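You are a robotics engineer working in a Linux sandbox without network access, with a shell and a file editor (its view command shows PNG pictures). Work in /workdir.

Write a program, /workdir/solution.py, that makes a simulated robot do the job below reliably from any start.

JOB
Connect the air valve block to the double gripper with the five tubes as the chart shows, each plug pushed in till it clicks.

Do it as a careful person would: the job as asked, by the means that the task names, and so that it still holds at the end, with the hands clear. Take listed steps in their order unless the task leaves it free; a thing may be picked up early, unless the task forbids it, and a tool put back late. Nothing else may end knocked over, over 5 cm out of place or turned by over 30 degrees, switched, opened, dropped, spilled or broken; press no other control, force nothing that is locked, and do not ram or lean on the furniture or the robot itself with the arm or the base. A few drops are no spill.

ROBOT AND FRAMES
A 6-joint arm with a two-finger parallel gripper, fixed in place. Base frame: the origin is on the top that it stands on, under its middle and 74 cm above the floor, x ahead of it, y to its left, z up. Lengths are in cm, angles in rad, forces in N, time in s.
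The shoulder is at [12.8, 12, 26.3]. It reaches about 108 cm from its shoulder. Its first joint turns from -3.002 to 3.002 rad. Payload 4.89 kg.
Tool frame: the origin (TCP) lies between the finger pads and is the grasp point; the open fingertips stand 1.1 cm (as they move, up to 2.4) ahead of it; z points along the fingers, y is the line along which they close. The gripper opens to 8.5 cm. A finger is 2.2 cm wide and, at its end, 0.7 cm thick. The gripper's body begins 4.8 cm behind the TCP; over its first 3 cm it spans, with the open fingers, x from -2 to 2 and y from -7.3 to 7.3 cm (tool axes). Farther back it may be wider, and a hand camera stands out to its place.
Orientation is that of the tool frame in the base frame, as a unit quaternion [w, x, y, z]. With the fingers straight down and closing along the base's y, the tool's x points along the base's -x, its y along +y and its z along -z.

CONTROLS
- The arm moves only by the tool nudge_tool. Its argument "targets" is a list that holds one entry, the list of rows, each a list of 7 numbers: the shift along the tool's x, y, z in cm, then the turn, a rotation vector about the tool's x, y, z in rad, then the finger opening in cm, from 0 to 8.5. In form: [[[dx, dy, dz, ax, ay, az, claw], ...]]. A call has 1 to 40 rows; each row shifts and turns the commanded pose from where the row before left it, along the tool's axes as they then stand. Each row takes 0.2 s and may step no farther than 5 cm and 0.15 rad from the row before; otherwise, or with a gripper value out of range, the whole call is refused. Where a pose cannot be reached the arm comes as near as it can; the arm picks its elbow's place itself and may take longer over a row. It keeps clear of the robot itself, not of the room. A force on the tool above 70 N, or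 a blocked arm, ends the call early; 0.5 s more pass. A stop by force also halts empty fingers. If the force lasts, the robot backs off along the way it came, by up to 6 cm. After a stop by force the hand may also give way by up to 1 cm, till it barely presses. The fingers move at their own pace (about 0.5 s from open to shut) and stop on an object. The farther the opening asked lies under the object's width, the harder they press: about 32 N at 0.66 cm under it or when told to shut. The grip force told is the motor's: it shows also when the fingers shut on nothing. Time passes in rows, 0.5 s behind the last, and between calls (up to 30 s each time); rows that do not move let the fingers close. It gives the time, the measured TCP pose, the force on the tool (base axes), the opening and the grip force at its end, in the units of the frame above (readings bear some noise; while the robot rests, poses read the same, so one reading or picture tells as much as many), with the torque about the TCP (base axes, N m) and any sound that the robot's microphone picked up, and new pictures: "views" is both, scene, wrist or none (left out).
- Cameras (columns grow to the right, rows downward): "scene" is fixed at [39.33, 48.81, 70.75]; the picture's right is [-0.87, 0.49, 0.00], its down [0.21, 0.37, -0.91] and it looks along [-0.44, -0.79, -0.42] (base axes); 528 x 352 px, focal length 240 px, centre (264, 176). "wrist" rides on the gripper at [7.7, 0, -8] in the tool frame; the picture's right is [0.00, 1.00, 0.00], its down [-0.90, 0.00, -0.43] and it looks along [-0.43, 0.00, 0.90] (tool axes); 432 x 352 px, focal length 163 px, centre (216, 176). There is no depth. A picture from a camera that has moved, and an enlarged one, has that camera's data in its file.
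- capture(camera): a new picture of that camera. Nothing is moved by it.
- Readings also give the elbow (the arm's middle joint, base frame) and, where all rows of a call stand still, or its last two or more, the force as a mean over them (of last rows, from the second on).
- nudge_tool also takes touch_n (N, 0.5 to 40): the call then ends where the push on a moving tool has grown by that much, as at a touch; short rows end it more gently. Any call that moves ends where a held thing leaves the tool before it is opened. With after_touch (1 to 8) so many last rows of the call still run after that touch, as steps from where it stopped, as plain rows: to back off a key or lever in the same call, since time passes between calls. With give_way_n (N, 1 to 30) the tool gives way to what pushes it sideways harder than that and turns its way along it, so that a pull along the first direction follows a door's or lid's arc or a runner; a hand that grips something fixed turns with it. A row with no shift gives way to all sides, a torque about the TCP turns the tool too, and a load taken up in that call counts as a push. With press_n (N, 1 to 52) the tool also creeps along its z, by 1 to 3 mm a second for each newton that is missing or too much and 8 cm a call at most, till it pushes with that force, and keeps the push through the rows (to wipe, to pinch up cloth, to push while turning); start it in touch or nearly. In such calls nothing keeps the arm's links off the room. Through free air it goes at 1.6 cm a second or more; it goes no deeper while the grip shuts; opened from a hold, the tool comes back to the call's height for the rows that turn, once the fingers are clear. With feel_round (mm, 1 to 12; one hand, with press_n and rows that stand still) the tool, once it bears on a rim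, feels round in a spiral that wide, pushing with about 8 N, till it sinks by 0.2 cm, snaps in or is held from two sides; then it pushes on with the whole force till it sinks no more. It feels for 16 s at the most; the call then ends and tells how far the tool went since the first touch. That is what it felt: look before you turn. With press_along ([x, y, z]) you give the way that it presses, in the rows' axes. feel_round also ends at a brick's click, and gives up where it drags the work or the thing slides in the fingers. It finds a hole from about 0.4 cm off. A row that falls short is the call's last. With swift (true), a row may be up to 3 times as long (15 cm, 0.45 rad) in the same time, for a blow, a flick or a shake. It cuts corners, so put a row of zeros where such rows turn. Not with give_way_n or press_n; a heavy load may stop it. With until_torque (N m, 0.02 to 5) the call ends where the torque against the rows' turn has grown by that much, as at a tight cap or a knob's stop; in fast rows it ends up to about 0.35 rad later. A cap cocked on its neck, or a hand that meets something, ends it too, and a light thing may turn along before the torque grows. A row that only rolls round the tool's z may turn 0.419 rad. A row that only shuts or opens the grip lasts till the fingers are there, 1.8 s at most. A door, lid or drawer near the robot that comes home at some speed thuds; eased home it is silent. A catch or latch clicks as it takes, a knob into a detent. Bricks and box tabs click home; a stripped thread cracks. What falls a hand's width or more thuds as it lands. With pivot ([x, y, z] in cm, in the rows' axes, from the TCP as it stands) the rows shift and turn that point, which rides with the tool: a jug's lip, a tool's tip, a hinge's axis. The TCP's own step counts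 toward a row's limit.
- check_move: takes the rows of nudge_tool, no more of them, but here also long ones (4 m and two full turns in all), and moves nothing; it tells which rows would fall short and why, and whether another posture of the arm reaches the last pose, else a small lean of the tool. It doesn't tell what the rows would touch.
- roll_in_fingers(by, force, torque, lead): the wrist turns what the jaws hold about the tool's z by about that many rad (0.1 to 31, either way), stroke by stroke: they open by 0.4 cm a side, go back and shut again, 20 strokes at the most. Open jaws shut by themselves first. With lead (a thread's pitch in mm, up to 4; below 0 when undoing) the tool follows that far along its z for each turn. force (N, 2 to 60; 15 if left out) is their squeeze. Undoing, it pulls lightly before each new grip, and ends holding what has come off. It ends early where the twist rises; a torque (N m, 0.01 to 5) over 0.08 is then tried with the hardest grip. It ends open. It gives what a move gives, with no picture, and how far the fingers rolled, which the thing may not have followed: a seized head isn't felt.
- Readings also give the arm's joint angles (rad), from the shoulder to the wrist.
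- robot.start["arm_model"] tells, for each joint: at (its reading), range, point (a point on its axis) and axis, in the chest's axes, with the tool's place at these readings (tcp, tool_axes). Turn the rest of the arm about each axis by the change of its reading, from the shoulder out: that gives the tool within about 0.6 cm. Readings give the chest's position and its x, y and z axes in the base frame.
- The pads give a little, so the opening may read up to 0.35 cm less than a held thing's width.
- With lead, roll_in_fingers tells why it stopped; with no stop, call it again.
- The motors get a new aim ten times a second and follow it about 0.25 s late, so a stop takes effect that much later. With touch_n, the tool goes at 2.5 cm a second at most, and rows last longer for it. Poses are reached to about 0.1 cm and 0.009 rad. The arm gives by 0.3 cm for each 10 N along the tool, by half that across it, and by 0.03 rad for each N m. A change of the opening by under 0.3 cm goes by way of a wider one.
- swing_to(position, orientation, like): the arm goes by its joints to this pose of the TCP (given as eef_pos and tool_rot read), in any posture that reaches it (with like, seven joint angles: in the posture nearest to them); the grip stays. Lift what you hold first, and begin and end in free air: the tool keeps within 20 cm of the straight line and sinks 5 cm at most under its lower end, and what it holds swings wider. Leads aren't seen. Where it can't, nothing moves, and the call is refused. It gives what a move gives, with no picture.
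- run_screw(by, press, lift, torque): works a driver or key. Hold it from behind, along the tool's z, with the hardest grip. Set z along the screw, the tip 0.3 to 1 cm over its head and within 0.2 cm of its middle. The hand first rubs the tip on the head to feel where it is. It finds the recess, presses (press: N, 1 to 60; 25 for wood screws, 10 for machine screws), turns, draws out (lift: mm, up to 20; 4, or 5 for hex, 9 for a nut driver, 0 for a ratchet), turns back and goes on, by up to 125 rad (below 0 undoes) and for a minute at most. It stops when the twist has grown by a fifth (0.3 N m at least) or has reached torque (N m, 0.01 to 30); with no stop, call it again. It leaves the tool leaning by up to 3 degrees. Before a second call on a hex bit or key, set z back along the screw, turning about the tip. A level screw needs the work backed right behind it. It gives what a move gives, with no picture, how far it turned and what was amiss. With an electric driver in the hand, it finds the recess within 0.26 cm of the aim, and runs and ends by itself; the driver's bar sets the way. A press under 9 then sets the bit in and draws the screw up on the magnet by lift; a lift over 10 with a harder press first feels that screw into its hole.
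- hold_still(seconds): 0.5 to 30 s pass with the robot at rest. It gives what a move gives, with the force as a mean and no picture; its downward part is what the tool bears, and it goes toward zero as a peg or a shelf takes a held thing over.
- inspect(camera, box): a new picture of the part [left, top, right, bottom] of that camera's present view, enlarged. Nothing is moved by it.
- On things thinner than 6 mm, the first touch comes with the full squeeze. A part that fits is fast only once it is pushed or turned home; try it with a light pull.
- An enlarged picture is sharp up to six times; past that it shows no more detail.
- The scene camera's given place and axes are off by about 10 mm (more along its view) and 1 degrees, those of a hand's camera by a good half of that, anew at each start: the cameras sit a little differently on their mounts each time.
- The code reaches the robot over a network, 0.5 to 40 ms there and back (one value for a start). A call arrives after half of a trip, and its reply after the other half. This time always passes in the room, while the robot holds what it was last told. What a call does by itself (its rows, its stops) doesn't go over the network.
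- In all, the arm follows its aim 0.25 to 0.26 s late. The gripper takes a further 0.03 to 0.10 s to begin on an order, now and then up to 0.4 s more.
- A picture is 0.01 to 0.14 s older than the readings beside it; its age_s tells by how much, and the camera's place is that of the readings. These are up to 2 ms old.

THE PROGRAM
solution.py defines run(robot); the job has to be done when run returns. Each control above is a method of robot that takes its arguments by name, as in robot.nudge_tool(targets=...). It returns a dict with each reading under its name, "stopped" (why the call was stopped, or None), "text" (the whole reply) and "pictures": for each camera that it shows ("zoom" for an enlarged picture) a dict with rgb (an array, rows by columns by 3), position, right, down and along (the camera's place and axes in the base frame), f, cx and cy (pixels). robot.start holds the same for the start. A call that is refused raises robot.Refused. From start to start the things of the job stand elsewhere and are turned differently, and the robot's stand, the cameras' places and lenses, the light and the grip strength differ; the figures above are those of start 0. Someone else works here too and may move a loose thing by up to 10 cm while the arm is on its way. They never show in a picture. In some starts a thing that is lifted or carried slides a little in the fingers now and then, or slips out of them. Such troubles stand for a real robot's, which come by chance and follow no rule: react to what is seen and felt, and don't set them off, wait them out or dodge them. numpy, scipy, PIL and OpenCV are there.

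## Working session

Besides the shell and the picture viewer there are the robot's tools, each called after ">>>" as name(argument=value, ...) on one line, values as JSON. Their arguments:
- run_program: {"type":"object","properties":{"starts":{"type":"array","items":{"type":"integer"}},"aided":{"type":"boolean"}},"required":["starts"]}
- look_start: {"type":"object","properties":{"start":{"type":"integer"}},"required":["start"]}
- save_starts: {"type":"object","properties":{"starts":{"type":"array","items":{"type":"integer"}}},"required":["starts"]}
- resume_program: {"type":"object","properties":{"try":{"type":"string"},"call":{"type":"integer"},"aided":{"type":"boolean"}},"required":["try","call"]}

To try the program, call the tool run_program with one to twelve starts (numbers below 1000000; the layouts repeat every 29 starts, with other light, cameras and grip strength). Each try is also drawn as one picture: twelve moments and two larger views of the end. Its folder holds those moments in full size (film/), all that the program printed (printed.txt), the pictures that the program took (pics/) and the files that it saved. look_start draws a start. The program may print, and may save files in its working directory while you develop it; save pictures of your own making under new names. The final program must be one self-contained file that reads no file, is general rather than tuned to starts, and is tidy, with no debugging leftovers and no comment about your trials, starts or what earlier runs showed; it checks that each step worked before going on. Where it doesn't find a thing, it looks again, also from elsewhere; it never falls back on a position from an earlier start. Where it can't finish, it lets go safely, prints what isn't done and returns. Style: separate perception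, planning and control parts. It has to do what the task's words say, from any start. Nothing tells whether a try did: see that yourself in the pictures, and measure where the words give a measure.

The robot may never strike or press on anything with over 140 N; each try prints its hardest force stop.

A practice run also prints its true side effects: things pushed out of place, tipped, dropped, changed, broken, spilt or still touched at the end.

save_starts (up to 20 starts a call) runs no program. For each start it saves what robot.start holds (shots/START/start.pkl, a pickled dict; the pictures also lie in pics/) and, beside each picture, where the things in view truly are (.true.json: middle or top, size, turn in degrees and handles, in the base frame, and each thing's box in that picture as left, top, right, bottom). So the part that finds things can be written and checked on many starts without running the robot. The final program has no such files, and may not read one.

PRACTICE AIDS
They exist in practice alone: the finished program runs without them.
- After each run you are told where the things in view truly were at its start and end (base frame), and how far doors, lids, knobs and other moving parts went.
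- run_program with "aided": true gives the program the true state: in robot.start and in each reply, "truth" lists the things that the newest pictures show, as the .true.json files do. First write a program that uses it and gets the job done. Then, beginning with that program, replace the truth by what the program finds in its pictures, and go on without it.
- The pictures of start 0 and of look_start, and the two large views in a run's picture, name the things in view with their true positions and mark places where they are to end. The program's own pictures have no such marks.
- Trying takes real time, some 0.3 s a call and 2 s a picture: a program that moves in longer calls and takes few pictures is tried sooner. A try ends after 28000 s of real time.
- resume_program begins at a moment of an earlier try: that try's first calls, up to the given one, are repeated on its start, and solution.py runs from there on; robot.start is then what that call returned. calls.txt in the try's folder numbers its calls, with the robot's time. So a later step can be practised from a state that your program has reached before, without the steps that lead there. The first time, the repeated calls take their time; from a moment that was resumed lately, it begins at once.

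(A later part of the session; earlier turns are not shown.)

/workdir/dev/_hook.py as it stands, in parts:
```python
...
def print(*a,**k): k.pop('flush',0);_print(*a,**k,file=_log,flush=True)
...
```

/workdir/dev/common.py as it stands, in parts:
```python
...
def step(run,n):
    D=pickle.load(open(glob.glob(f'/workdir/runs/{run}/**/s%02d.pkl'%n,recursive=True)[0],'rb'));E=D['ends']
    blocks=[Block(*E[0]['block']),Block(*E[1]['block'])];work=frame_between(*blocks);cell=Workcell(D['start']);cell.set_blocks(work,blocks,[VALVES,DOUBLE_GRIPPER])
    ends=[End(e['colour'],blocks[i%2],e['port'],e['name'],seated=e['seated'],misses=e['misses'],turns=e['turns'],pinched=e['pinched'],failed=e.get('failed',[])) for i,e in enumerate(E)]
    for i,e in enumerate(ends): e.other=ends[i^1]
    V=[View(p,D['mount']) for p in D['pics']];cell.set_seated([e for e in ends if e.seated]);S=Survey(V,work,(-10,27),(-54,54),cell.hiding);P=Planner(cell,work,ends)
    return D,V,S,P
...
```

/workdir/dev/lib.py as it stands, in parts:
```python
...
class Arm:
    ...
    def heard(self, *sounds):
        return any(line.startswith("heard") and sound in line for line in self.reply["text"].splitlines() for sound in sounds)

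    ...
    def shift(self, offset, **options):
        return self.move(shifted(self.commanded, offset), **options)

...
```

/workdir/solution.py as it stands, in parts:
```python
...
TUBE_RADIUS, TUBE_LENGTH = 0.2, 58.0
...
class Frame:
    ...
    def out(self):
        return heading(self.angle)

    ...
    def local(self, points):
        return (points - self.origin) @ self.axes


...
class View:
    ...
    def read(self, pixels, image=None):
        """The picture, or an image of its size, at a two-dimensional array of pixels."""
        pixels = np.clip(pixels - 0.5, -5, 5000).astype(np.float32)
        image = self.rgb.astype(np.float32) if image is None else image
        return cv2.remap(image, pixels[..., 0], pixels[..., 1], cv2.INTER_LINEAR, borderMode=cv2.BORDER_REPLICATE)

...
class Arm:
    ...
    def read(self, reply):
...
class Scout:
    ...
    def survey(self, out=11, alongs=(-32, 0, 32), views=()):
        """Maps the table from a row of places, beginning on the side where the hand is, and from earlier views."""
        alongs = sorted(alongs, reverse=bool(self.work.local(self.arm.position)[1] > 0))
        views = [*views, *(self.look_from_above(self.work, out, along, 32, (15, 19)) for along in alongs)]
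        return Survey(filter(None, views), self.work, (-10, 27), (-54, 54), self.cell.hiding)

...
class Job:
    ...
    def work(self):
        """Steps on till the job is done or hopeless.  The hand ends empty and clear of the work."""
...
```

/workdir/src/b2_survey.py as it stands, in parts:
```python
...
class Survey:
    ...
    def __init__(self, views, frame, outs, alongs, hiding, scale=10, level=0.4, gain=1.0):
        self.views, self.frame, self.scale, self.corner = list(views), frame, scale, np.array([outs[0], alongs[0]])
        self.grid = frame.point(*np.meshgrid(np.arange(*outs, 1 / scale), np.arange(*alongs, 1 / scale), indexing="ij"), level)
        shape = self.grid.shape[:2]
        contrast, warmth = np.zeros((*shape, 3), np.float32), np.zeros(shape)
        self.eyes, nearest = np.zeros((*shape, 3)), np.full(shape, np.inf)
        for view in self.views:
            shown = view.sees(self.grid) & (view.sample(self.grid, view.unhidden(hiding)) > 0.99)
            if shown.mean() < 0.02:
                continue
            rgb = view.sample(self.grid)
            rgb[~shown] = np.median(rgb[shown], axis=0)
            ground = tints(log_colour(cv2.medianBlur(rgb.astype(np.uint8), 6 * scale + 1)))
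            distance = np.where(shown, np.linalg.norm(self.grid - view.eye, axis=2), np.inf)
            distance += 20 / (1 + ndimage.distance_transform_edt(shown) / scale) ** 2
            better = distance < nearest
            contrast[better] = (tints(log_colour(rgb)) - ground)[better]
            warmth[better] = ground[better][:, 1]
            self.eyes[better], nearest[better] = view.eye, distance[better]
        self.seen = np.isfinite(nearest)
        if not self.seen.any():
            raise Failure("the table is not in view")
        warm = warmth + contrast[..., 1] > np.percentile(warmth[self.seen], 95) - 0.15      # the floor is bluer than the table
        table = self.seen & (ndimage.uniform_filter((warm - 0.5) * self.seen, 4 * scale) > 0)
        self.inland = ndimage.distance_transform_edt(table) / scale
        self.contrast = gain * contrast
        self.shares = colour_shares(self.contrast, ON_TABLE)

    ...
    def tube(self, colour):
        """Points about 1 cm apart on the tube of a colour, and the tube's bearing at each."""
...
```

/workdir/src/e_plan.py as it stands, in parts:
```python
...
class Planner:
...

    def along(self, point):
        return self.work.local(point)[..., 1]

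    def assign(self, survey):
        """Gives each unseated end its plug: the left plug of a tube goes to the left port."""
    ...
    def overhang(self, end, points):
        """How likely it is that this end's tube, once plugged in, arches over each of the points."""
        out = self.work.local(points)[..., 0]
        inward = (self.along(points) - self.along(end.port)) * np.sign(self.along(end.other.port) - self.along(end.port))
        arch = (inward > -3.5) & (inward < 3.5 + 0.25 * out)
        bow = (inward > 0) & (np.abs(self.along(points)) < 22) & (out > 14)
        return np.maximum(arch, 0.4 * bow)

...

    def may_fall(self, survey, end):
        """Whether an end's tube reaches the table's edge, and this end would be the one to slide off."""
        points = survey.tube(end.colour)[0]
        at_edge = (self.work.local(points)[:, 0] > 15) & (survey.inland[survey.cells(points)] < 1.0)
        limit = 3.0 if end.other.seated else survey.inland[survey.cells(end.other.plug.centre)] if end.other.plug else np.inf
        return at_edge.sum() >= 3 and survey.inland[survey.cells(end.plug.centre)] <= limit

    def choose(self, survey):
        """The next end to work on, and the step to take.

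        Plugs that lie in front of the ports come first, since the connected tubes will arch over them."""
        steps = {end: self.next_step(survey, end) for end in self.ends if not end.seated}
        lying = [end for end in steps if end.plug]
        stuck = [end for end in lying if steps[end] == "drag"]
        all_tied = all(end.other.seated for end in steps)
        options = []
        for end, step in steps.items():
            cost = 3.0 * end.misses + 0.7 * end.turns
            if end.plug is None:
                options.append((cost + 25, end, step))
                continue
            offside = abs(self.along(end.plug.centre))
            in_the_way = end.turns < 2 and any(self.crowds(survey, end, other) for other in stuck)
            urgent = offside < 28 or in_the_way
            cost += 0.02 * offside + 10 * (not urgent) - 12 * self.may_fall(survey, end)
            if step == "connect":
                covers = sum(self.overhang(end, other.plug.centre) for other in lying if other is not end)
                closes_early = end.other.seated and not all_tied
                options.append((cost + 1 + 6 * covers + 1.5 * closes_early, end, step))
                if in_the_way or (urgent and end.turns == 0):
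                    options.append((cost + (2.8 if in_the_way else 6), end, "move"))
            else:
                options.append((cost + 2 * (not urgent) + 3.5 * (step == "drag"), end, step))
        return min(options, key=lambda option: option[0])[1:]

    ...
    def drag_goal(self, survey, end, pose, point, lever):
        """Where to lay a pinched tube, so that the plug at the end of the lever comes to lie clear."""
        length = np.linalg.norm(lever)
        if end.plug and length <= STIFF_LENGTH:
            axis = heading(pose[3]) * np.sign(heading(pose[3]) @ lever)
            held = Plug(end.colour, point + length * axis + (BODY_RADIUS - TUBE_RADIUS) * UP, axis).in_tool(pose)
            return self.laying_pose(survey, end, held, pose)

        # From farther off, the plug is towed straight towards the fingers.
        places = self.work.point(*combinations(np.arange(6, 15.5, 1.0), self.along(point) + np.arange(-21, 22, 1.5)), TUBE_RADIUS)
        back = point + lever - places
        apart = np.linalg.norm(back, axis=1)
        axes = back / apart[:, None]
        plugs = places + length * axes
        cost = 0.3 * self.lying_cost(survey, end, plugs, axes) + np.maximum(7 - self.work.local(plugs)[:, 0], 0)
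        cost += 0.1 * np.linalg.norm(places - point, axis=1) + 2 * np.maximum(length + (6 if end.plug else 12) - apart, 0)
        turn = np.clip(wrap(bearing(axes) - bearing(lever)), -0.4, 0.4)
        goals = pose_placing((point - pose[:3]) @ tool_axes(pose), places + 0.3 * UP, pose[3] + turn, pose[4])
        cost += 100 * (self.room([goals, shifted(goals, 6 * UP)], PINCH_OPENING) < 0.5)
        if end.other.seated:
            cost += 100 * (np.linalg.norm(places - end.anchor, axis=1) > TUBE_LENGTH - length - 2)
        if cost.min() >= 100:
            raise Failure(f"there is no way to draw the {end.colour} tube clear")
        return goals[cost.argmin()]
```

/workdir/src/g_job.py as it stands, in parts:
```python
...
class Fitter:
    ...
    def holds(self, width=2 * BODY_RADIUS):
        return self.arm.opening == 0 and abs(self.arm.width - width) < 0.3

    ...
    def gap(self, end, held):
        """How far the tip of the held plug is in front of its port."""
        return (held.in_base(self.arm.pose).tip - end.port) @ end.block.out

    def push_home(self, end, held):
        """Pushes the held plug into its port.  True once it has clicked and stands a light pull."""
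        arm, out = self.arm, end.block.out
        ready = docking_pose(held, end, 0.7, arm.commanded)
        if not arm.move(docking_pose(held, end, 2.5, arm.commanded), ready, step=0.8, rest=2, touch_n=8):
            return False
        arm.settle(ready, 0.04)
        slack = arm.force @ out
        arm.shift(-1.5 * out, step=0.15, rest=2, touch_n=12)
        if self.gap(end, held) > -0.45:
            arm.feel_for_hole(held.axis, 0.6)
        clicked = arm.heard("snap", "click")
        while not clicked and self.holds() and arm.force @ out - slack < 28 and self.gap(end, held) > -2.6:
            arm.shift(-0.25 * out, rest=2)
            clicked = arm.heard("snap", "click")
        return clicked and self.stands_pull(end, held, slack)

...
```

View /workdir/dev/o.png

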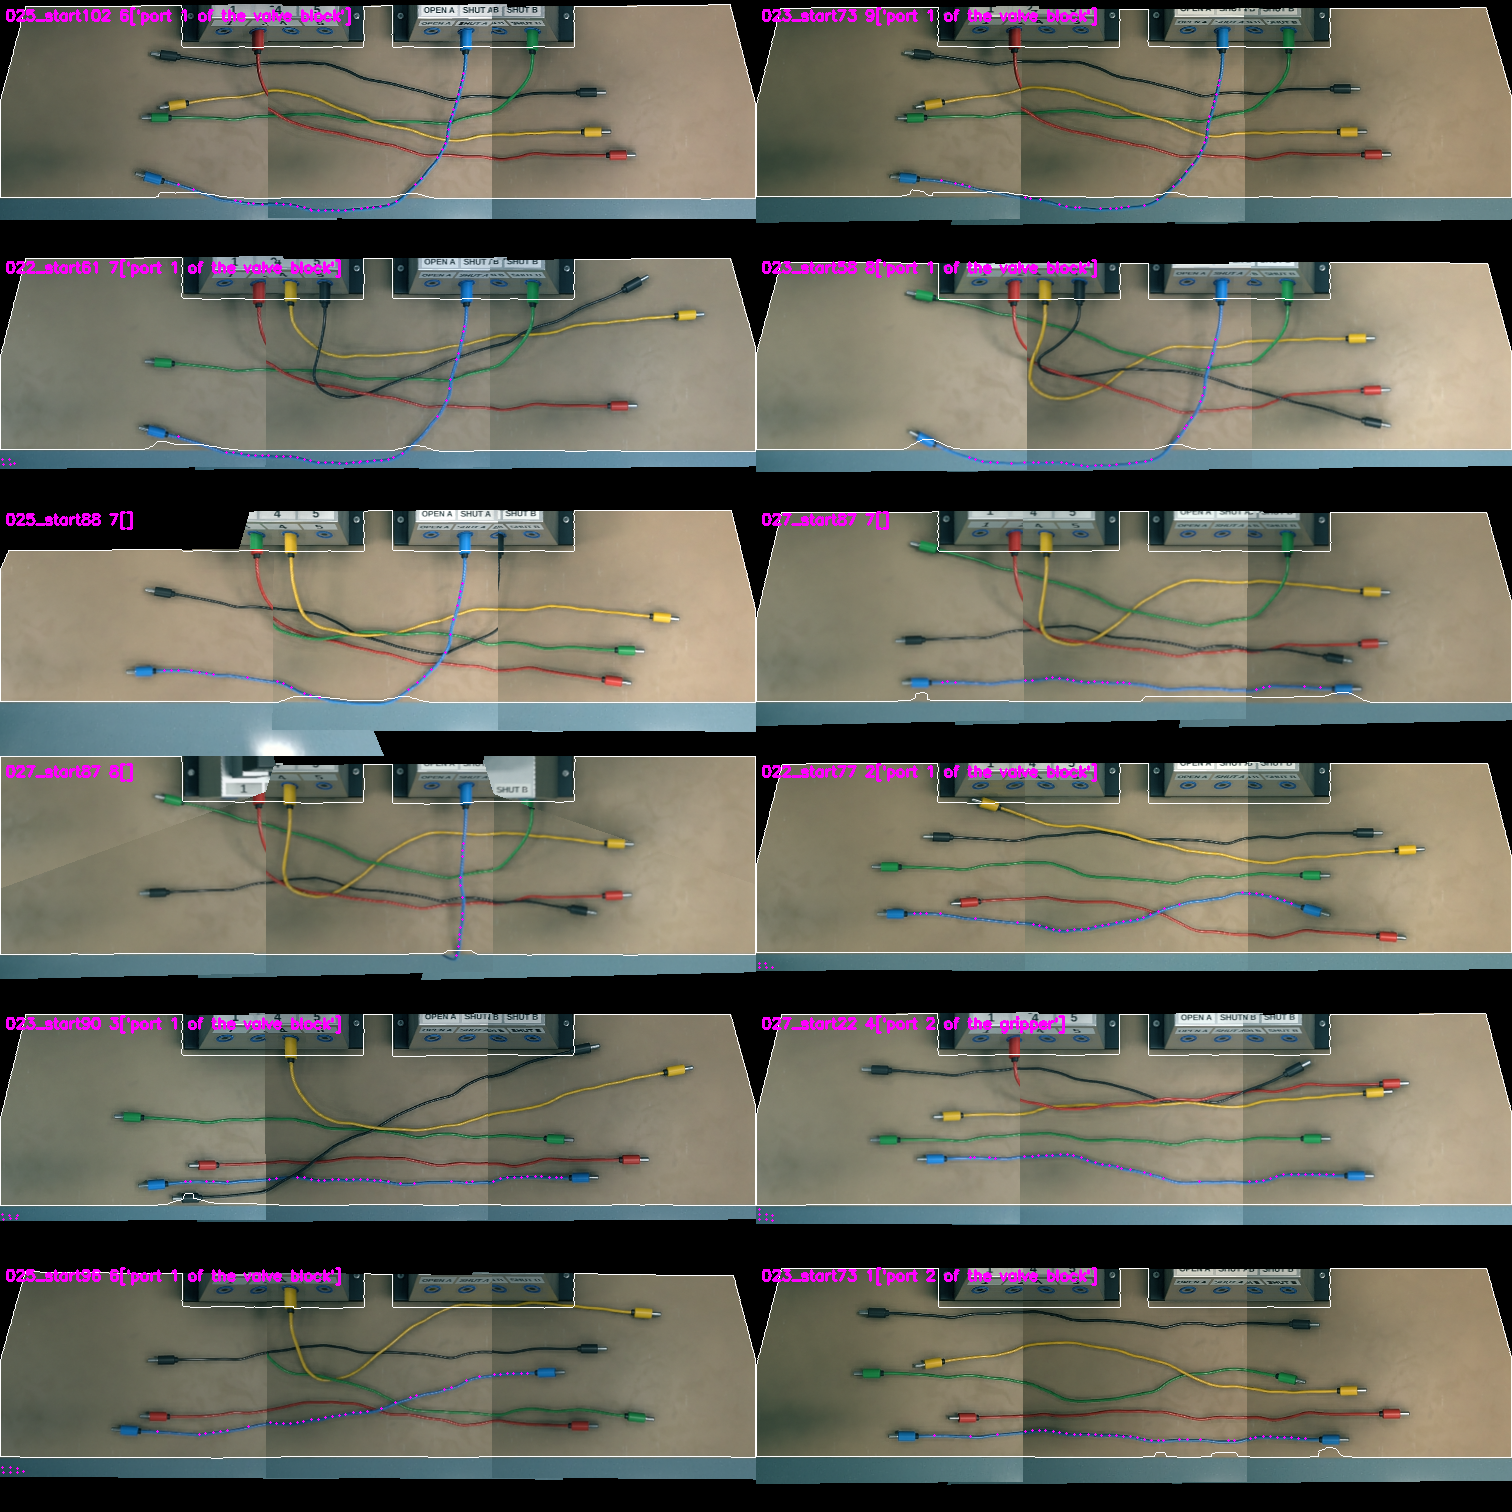

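```bash
cd /workdir && python3 - <<'E'
p='src/b2_survey.py';s=open(p).read()
s=s.replace("""        self.inland = ndimage.distance_transform_edt(table) / scale
""","""        self.inland = ndimage.distance_transform_edt(table) / scale
        self.edge = outs[1] - np.median(table[::-1].argmax(0)) / scale                      # how far out the table reaches
""")
open(p,'w').write(s)
p='src/e_plan.py';s=open(p).read()
a=s.index('    def may_fall');b=s.index('    def choose')
s=s[:a]+'''    def may_fall(self, survey, end):
        """Whether an end's tube hangs over the table's edge, and this end would be the one to slide off."""
        points = survey.tube(end.colour)[0]
        hanging = (self.out(points) > survey.edge) & (np.abs(self.along(points)) < 45)
        limit = survey.edge - 4 if end.other.seated else self.out(end.other.plug.centre) if end.other.plug else 0.0
        return hanging.sum() >= 3 and self.out(end.plug.centre) >= limit

    def overshoot(self, survey, end):
        """How far over the table's edge its slack would bow a loose tube, if this end were connected first."""
        if end.other.plug is None:
            return 0.0
        far_end = end.other.plug.centre
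        slack = TUBE_LENGTH - 8.3 - np.linalg.norm((end.port + 13 * end.block.out - far_end)[:2])
        return np.clip(self.out(far_end) + 2.5 + 0.7 * min(slack, 8) - survey.edge, 0, 3)

'''+s[b:]
s=s.replace("""    def along(self, point):
""","""    def out(self, point):
        return self.work.local(point)[..., 0]

    def along(self, point):
""")
s=s.replace("""        out = self.work.local(points)[..., 0]
        inward""","""        out = self.out(points)
        inward""")
s=s.replace("np.maximum(7 - self.work.local(plugs)[:, 0], 0)","np.maximum(7 - self.out(plugs), 0)")
s=s.replace("options.append((cost + 1 + 6 * covers + 1.5 * closes_early, end, step))","options.append((cost + 1 + 6 * covers + 1.5 * closes_early + 5 * self.overshoot(survey, end), end, step))")
open(p,'w').write(s)
E
sh dev/mk.sh; cp dev/final_026.py solution.py; cd dev; cat > t48.py <<'E'
from common import *
import re,os
from multiprocessing import Pool
cv2.setNumThreads(1)
def one(run):
    t=open(f'/workdir/runs/{run}/trace.txt').read();out=[]
    for part in t.split('== step ')[1:]:
        m=re.match(r'(\d+) \[.*?\] ([a-z]+\d)(.*?)(connect|move|drag)',part)
        n=int(m.group(1))
        if n>10: break
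        D,V,S,P=step(run,n);P.assign(S);nm=lambda e:e.colour+str(int(e.name.endswith('gripper')))
        e,st=P.choose(S)
        fall=[nm(x) for x in P.ends if x.plug and P.may_fall(S,x)];ov={nm(x):round(float(P.overshoot(S,x)),1) for x in P.ends if x.plug and P.overshoot(S,x)>0}
        if (nm(e),st)!=(m.group(2),m.group(4)) or fall or abs(S.edge-22.2)>.4 or (st=='connect' and nm(e) in ov): out.append('%s %d edge %.1f was %s %s now %s %s fall %s over %s'%(run,n,S.edge,m.group(2),m.group(4),nm(e),st,fall,ov))
    return out
if __name__=='__main__':
    runs=[r.split('/')[-1] for r in sorted(glob.glob('/workdir/runs/02[357]_*')) if os.path.exists(r+'/trace.txt')]
    for o in Pool(2).imap(one,runs): print('\n'.join(o),flush=True) if o else None
E
time python3 t48.py
```

```text
023_start58 5 edge 22.3 was black0 connect now yellow0 connect fall [] over {'blue1': 3.0, 'black0': 2.5}
023_start58 7 edge 22.3 was blue1 connect now blue0 connect fall [] over {'blue1': 3.0}
023_start58 8 edge 22.3 was blue0 connect now blue0 connect fall ['blue0'] over {}
023_start59 6 edge 22.2 was blue1 connect now green0 connect fall [] over {'blue1': 2.7}
023_start63 4 edge 22.3 was blue1 connect now red0 connect fall [] over {'red1': 1.5, 'blue0': 1.4, 'blue1': 0.3}
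023_start63 8 edge 22.3 was blue0 connect now black0 connect fall [] over {}
023_start71 3 edge 22.3 was black0 connect now green1 connect fall [] over {'yellow1': 0.8, 'black0': 1.6}
023_start73 1 edge 22.2 was red0 connect now black1 move fall [] over {'red1': 2.4, 'blue1': 3.0}
023_start73 8 edge 22.2 was blue1 connect now yellow0 connect fall [] over {'blue1': 3.0}
023_start73 9 edge 22.2 was blue0 connect now blue0 connect fall ['blue0'] over {}
023_start74 1 edge 22.3 was blue1 drag now yellow0 connect fall [] over {'red1': 0.3}
023_start74 2 edge 22.3 was blue1 connect now yellow0 connect fall [] over {'red1': 0.3}
023_start75 6 edge 22.4 was yellow0 connect now yellow0 connect fall ['yellow1'] over {'red1': 1.6, 'blue1': 3.0}
023_start90 3 edge 22.3 was blue1 connect now red0 connect fall [] over {'red1': 2.2, 'blue1': 3.0, 'black1': 3.0}
023_start90 4 edge 22.3 was red0 connect now red0 connect fall ['blue0'] over {'red1': 2.1, 'black1': 3.0}
023_start90 5 edge 22.3 was blue0 connect now blue0 connect fall ['blue0'] over {'black1': 3.0}
025_start100 3 edge 22.3 was black0 connect now green1 connect fall [] over {'yellow1': 0.6, 'black0': 1.7}
025_start102 5 edge 22.3 was blue1 connect now yellow0 connect fall [] over {'blue1': 3.0}
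025_start102 6 edge 22.3 was blue0 connect now blue0 connect fall ['blue0'] over {}
025_start88 6 edge 22.4 was blue1 connect now blue1 connect fall [] over {'blue1': 1.4}
025_start92 4 edge 22.2 was blue1 connect now red0 connect fall [] over {'red1': 1.6, 'blue0': 1.5, 'blue1': 0.3}
025_start92 6 edge 22.2 was blue0 connect now black1 connect fall [] over {}
025_start93 4 edge 22.2 was yellow0 connect now red0 connect fall [] over {'red1': 1.6, 'yellow0': 1.8, 'black0': 2.1}
025_start96 6 edge 22.2 was blue0 connect now blue1 connect fall [] over {'red1': 2.2, 'blue1': 0.6}
025_start96 8 edge 22.3 was red1 connect now black0 connect fall [] over {'red1': 2.1}
025_start97 3 edge 22.2 was red1 connect now red0 connect fall [] over {'blue1': 3.0}
027_start22 2 edge 22.2 was blue0 move now red0 connect fall [] over {'red1': 3.0, 'blue1': 3.0}
027_start22 4 edge 22.2 was blue1 connect now black1 connect fall [] over {'blue1': 1.4}
027_start28 5 edge 22.4 was red1 move now yellow0 connect fall [] over {'red1': 1.0}
027_start87 7 edge 22.3 was blue1 connect now blue0 connect fall [] over {'blue1': 3.0, 'black0': 1.7}
real	9m14.235s
user	17m29.136s
sys	0m1.888s
```

```bash
cd /workdir && grep -h "stands_pull" runs/027_start*/trace.txt | cut -c1-230 | head -30; grep -h -B2 "stands_pull" runs/027_start22/trace.txt | cut -c1-200 | head -24; ls dev/*.py | tr '\n' ' '; tail -25 runs/027_start22/solution.py 2>/dev/null
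```

```text
(-1.39 5N)(-1.39 -5N)(-1.38 -8N)[109 249s] stands_pull  -> True w 1.34 F [-4.8 -0.1  1.2]
(-1.43 4N)(-1.43 -4N)(-1.43 -8N)[148 319s] stands_pull  -> True w 1.35 F [-1.9  2.2  1.1]
(-1.41 9N)(-1.42 -3N)(-1.41 -8N)[191 385s] stands_pull  -> True w 1.34 F [-4.2  1.2  1.6]
(-1.46 9N)(-1.46 -2N)(-1.42 -7N)[232 448s] stands_pull  -> True w 1.32 F [-3.6 -1.9  4.2]
(-1.34 8N)(-1.35 -3N)(-1.34 -7N)(-1.34 -9N)[271 509s] stands_pull  -> True w 1.35 F [-3.3  1.9  1. ]
(-1.39 6N)(-1.38 -3N)(-1.38 -6N)(-1.30 -9N)[330 610s] stands_pull  -> True w 1.36 F [-3.1 -0.3  0.2]
(-1.36 8N)(-1.35 -4N)(-1.38 -8N)[367 674s] stands_pull  -> True w 1.36 F [-2.6  3.1 -0.2]
(-1.40 10N)(-1.39 -3N)(-1.39 -6N)(-1.38 -8N)[407 740s] stands_pull  -> True w 1.37 F [-5.3  3.   4. ]
(-1.46 11N)(-1.46 -3N)(-1.44 -8N)[454 816s] stands_pull  -> True w 1.35 F [-0.3  0.3 -2.9]
(-1.43 12N)(-1.43 -4N)(-1.43 -6N)(-1.42 -7N)[495 876s] stands_pull  -> True w 1.35 F [-5.   2.5  1. ]
(-1.41 8N)(-1.40 -1N)(-1.41 -7N)(-1.42 -8N)[124 265s] stands_pull  -> True w 1.35 F [-3.4  0.4 -0.4]
(-1.48 10N)(-1.49 -2N)(-1.48 -5N)(-1.48 -8N)[172 340s] stands_pull  -> True w 1.36 F [-3.5 -0.2  0.9]
(-1.55 11N)(-1.53 -2N)(-1.53 -6N)(-1.53 -8N)[243 463s] stands_pull  -> True w 1.36 F [-5.2 -1.6 -2.2]
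(-1.43 7N)(-1.45 -1N)(-1.44 -9N)[288 535s] stands_pull  -> True w 1.35 F [-6.3 -1.9  0.3]
(-1.47 7N)(-1.47 -4N)(-1.46 -5N)(-1.47 -7N)[331 611s] stands_pull  -> True w 1.36 F [-1.1 -1.9 -1.1]
(-1.51 11N)(-1.51 -5N)(-1.49 -8N)[385 691s] stands_pull  -> True w 1.36 F [-0.5 -0.4  1. ]
(-1.45 9N)(-1.46 -1N)(-1.46 -7N)[435 771s] stands_pull  -> True w 1.39 F [0.6 3.4 0.3]
(-1.54 10N)(-1.55 -3N)(-1.55 -7N)[485 850s] stands_pull  -> True w 1.32 F [-3.5 -1.6  0.3]
(-1.46 10N)(-1.45 -0N)(-1.44 -7N)[532 928s] stands_pull  -> True w 1.32 F [-3.8  0.4  4.3]
(-1.53 9N)(-1.50 -3N)(-1.50 -7N)[582 1005s] stands_pull  -> True w 1.31 F [-1.3  1.1  0.3]
(-1.47 10N)(-1.48 -2N)(-1.46 -8N)[124 280s] stands_pull  -> True w 1.34 F [-0.8 -0.2 -2.5]
(-1.54 7N)(-1.54 -4N)(-1.55 -7N)[168 344s] stands_pull  -> True w 1.36 F [-1.69  3.7  -1.7 ]
(-1.53 10N)(-1.54 -3N)(-1.54 -8N)[218 424s] stands_pull  -> True w 1.33 F [-2.9 -0.1 -2.7]
(-1.45 6N)(-1.43 -6N)(-1.43 -7N)[260 493s] stands_pull  -> True w 1.35 F [-0.19  3.5   2.  ]
(-1.42 4N)(-1.40 -5N)(-1.41 -6N)(-1.39 -9N)[310 571s] stands_pull  -> True w 1.33 F [-1.09  4.1   1.1 ]
(-1.51 6N)(-1.51 -3N)(-1.51 -6N)[398 722s] stands_pull  -> True w 1.31 F [-3.2   0.41 -2.9 ]
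(-1.72 14N)(-1.71 -1N)(-1.73 -5N)(-1.73 -8N)[445 818s] stands_pull  -> True w 1.32 F [-1.9 -0.5  6.1]
(-1.52 6N)(-1.53 -5N)(-1.52 -5N)(-1.52 -8N)[495 895s] stands_pull  -> True w 1.30 F [-2.9  0.7  3.1]
(-1.49 7N)(-1.49 -4N)(-1.48 -8N)[544 976s] stands_pull  -> True w 1.34 F [-2.4  0.  -0.1]

   DEPTH more 0.753 [25.3, -63.2, 4.8] gap -1.40 F 15.0
(-1.39 5N)(-1.39 -5N)(-1.38 -8N)[109 249s] stands_pull  -> True w 1.34 F [-4.8 -0.1  1.2]
--

   DEPTH more 0.749 [25.3, -33.2, 4.8] gap -1.43 F 14.5
(-1.43 4N)(-1.43 -4N)(-1.43 -8N)[148 319s] stands_pull  -> True w 1.35 F [-1.9  2.2  1.1]
--

   DEPTH more 0.754 [25.3, -24.8, 4.8] gap -1.41 F 21.9
(-1.41 9N)(-1.42 -3N)(-1.41 -8N)[191 385s] stands_pull  -> True w 1.34 F [-4.2  1.2  1.6]
--

   DEPTH more 0.757 [25.3, -20.6, 4.8] gap -1.46 F 22.4
(-1.46 9N)(-1.46 -2N)(-1.42 -7N)[232 448s] stands_pull  -> True w 1.32 F [-3.6 -1.9  4.2]
--

   DEPTH more 0.759 [25.3, -54.8, 4.8] gap -1.35 F 19.4
(-1.34 8N)(-1.35 -3N)(-1.34 -7N)(-1.34 -9N)[271 509s] stands_pull  -> True w 1.35 F [-3.3  1.9  1. ]
--

   DEPTH more 0.751 [25.3, -29.0, 4.8] gap -1.40 F 16.1
(-1.39 6N)(-1.38 -3N)(-1.38 -6N)(-1.30 -9N)[330 610s] stands_pull  -> True w 1.36 F [-3.1 -0.3  0.2]
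--
dev/_hook.py dev/base.py dev/brief.py dev/common.py dev/fin.py dev/final_026.py dev/h1.py dev/h2.py dev/hook_base.py dev/hook_collect.py dev/hook_x.py dev/inhand.py dev/lib.py dev/mkres.py dev/pc.py dev/pics.py dev/resume.py dev/sheet.py dev/steps.py dev/t1.py dev/t10.py dev/t11.py dev/t12.py dev/t13.py dev/t14.py dev/t15.py dev/t16.py dev/t17.py dev/t18.py dev/t19.py dev/t2.py dev/t20.py dev/t21.py dev/t22.py dev/t23.py dev/t24.py dev/t25.py dev/t26.py dev/t27.py dev/t3.py dev/t30.py dev/t31.py dev/t32.py dev/t33.py dev/t34.py dev/t35.py dev/t36.py dev/t37.py dev/t38.py dev/t39.py dev/t4.py dev/t40.py dev/t41.py dev/t42.py dev/t43.py dev/t44.py dev/t45.py dev/t46.py dev/t47.py dev/t48.py dev/t5.py dev/t6.py dev/t7.py dev/t8.py dev/t9.py dev/trace.py Fitter.push_home=_push
_mv=Arm.travel
def _move(s,goal,*a,**k):
    c=G['calls'];r=_mv(s,goal,*a,**k)
    if not r and G['calls']>c: print('   SHORT',s.pose-goal,s.force,s.reply['joint angles'])
    return r
Arm.travel=_move
_run=run
def run(robot):
    t=time.time()
    try: _run(_Robot(robot))
    except Exception: _print(traceback.format_exc()[-700:]);print(traceback.format_exc())
    p=G.get('planner');_print('END seated',p and sum(e.seated for e in p.ends),'steps',G.get('n'),'calls',G['calls'],'pics',G['pics'],'clock',G['arm'].reply['clock'],'real %.0f'%(time.time()-t))

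def _depth(s,end,tag):
    r=s.arm.robot.capture(camera='wrist');T=[t for t in r.get('truth') or [] if t['name']==end.colour+' tube plug']
    t=min(T,key=lambda t:np.linalg.norm(t['centre']-end.port)) if T else None
    print('\n   DEPTH',tag,t and '%.3f'%((t['centre']-end.port)@end.block.out),t and t['centre'],'gap %.2f F %.1f'%(_gap(s,end,G['held']),s.arm.force@end.block.out))
_sp=Fitter.stands_pull
def _sp2(s,end,held,slack):
    G['held']=held;_depth(s,end,'click')
    for _ in range(2): s.arm.shift(-0.2*end.block.out,rest=2);_depth(s,end,'more')
    s.arm.shift(0.4*end.block.out,rest=2)
    r=_sp(s,end,held,slack);_depth(s,end,'pulled');return r
Fitter.stands_pull=_sp2
```

```bash
cd /workdir && python3 - <<'E'
p='src/g_job.py';s=open(p).read()
s=s.replace("""        while not clicked and self.holds() and arm.force @ out - slack < 28 and self.gap(end, held) > -2.6:
            arm.shift(-0.25 * out, rest=2)
            clicked = arm.heard("snap", "click")
""","""        while self.holds() and arm.force @ out - slack < (10 if clicked else 28) and self.gap(end, held) > -2.6:
            arm.shift(-0.25 * out, rest=2)
            clicked = clicked or arm.heard("snap", "click")
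""")
s=s.replace('''"""Pushes the held plug into its port.  True once it has clicked and stands a light pull."""''','''"""Pushes the held plug into its port, up to its stop.  True once it has clicked and stands a light pull."""''')
open(p,'w').write(s)
p='src/e_plan.py';s=open(p).read()
s=s.replace("- survey.edge, 0, 3)","- survey.edge, 0, 2)").replace("5 * self.overshoot(survey, end)","8 * self.overshoot(survey, end)")
open(p,'w').write(s)
E
awk 'length>130' src/*.py; sh dev/mk.sh dev/trace.py; cat dev/brief.py
```

```text
import sys,re,glob
for run in sys.argv[1:]:
    print('#####',run)
    t=open(glob.glob(f'/workdir/runs/{run}/**/trace.txt',recursive=True)[0]).read()
    for part in t.split('== step ')[1:]:
        L=part.splitlines();h=re.sub(r' \| unseen \[\]','',L[0]);h=re.sub(r'\[(\d+) \d+s\]',r'[\1]',h);x=[]
        for l in L[1:]:
            if 'Trying again' in l or 'Stopped' in l or 'Not ' in l: x.append('!'+l.split(": ",1)[1].replace("the fingers have ","").replace(" on the way down","")[:50])
            elif 'stopped' in l or 'ended' in l: x.append('{'+re.sub(r'\s+',' ',l)[-200:].replace("the force on the tool changed by as much as was asked","touch").split("; the comm")[0].replace("stopped in ","")[:60]+'}')
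            elif 'inhand' in l and '[' in l:
                d=[float(v) for v in l.split('[')[1].split(']')[0].split()]
                if max(map(abs,d))>.17: x.append('SLID'+l.split('inhand')[1].split('w ')[0])
            elif '   grasp' in l and 'G(' in l and (' 0.0 0.55 2.6' not in l): x.append(re.search(r'G\(.*\)',l).group(0))
            elif 'SHORT' in l: x.append(l[:60])
            elif 'empty_ports' in l: x.append('check'+l.split('->')[1])
            elif 'thud' in l: x.append('THUD')
            elif 'feel_for' in l: x.append('feel')
            elif 'laying_pose' in l or 'drag_goal' in l: x.append('to'+str([round(float(v)) for v in re.findall(r'-?\d+\.\d*',l.split('->')[1])[:2]]))
            elif '] pinch' in l: x.append('at'+str([round(float(v)) for v in re.findall(r'-?\d+\.\d*',l.split('->')[1])[:2]]))
        print(re.sub(r'\s+',' ',h),*x)
```

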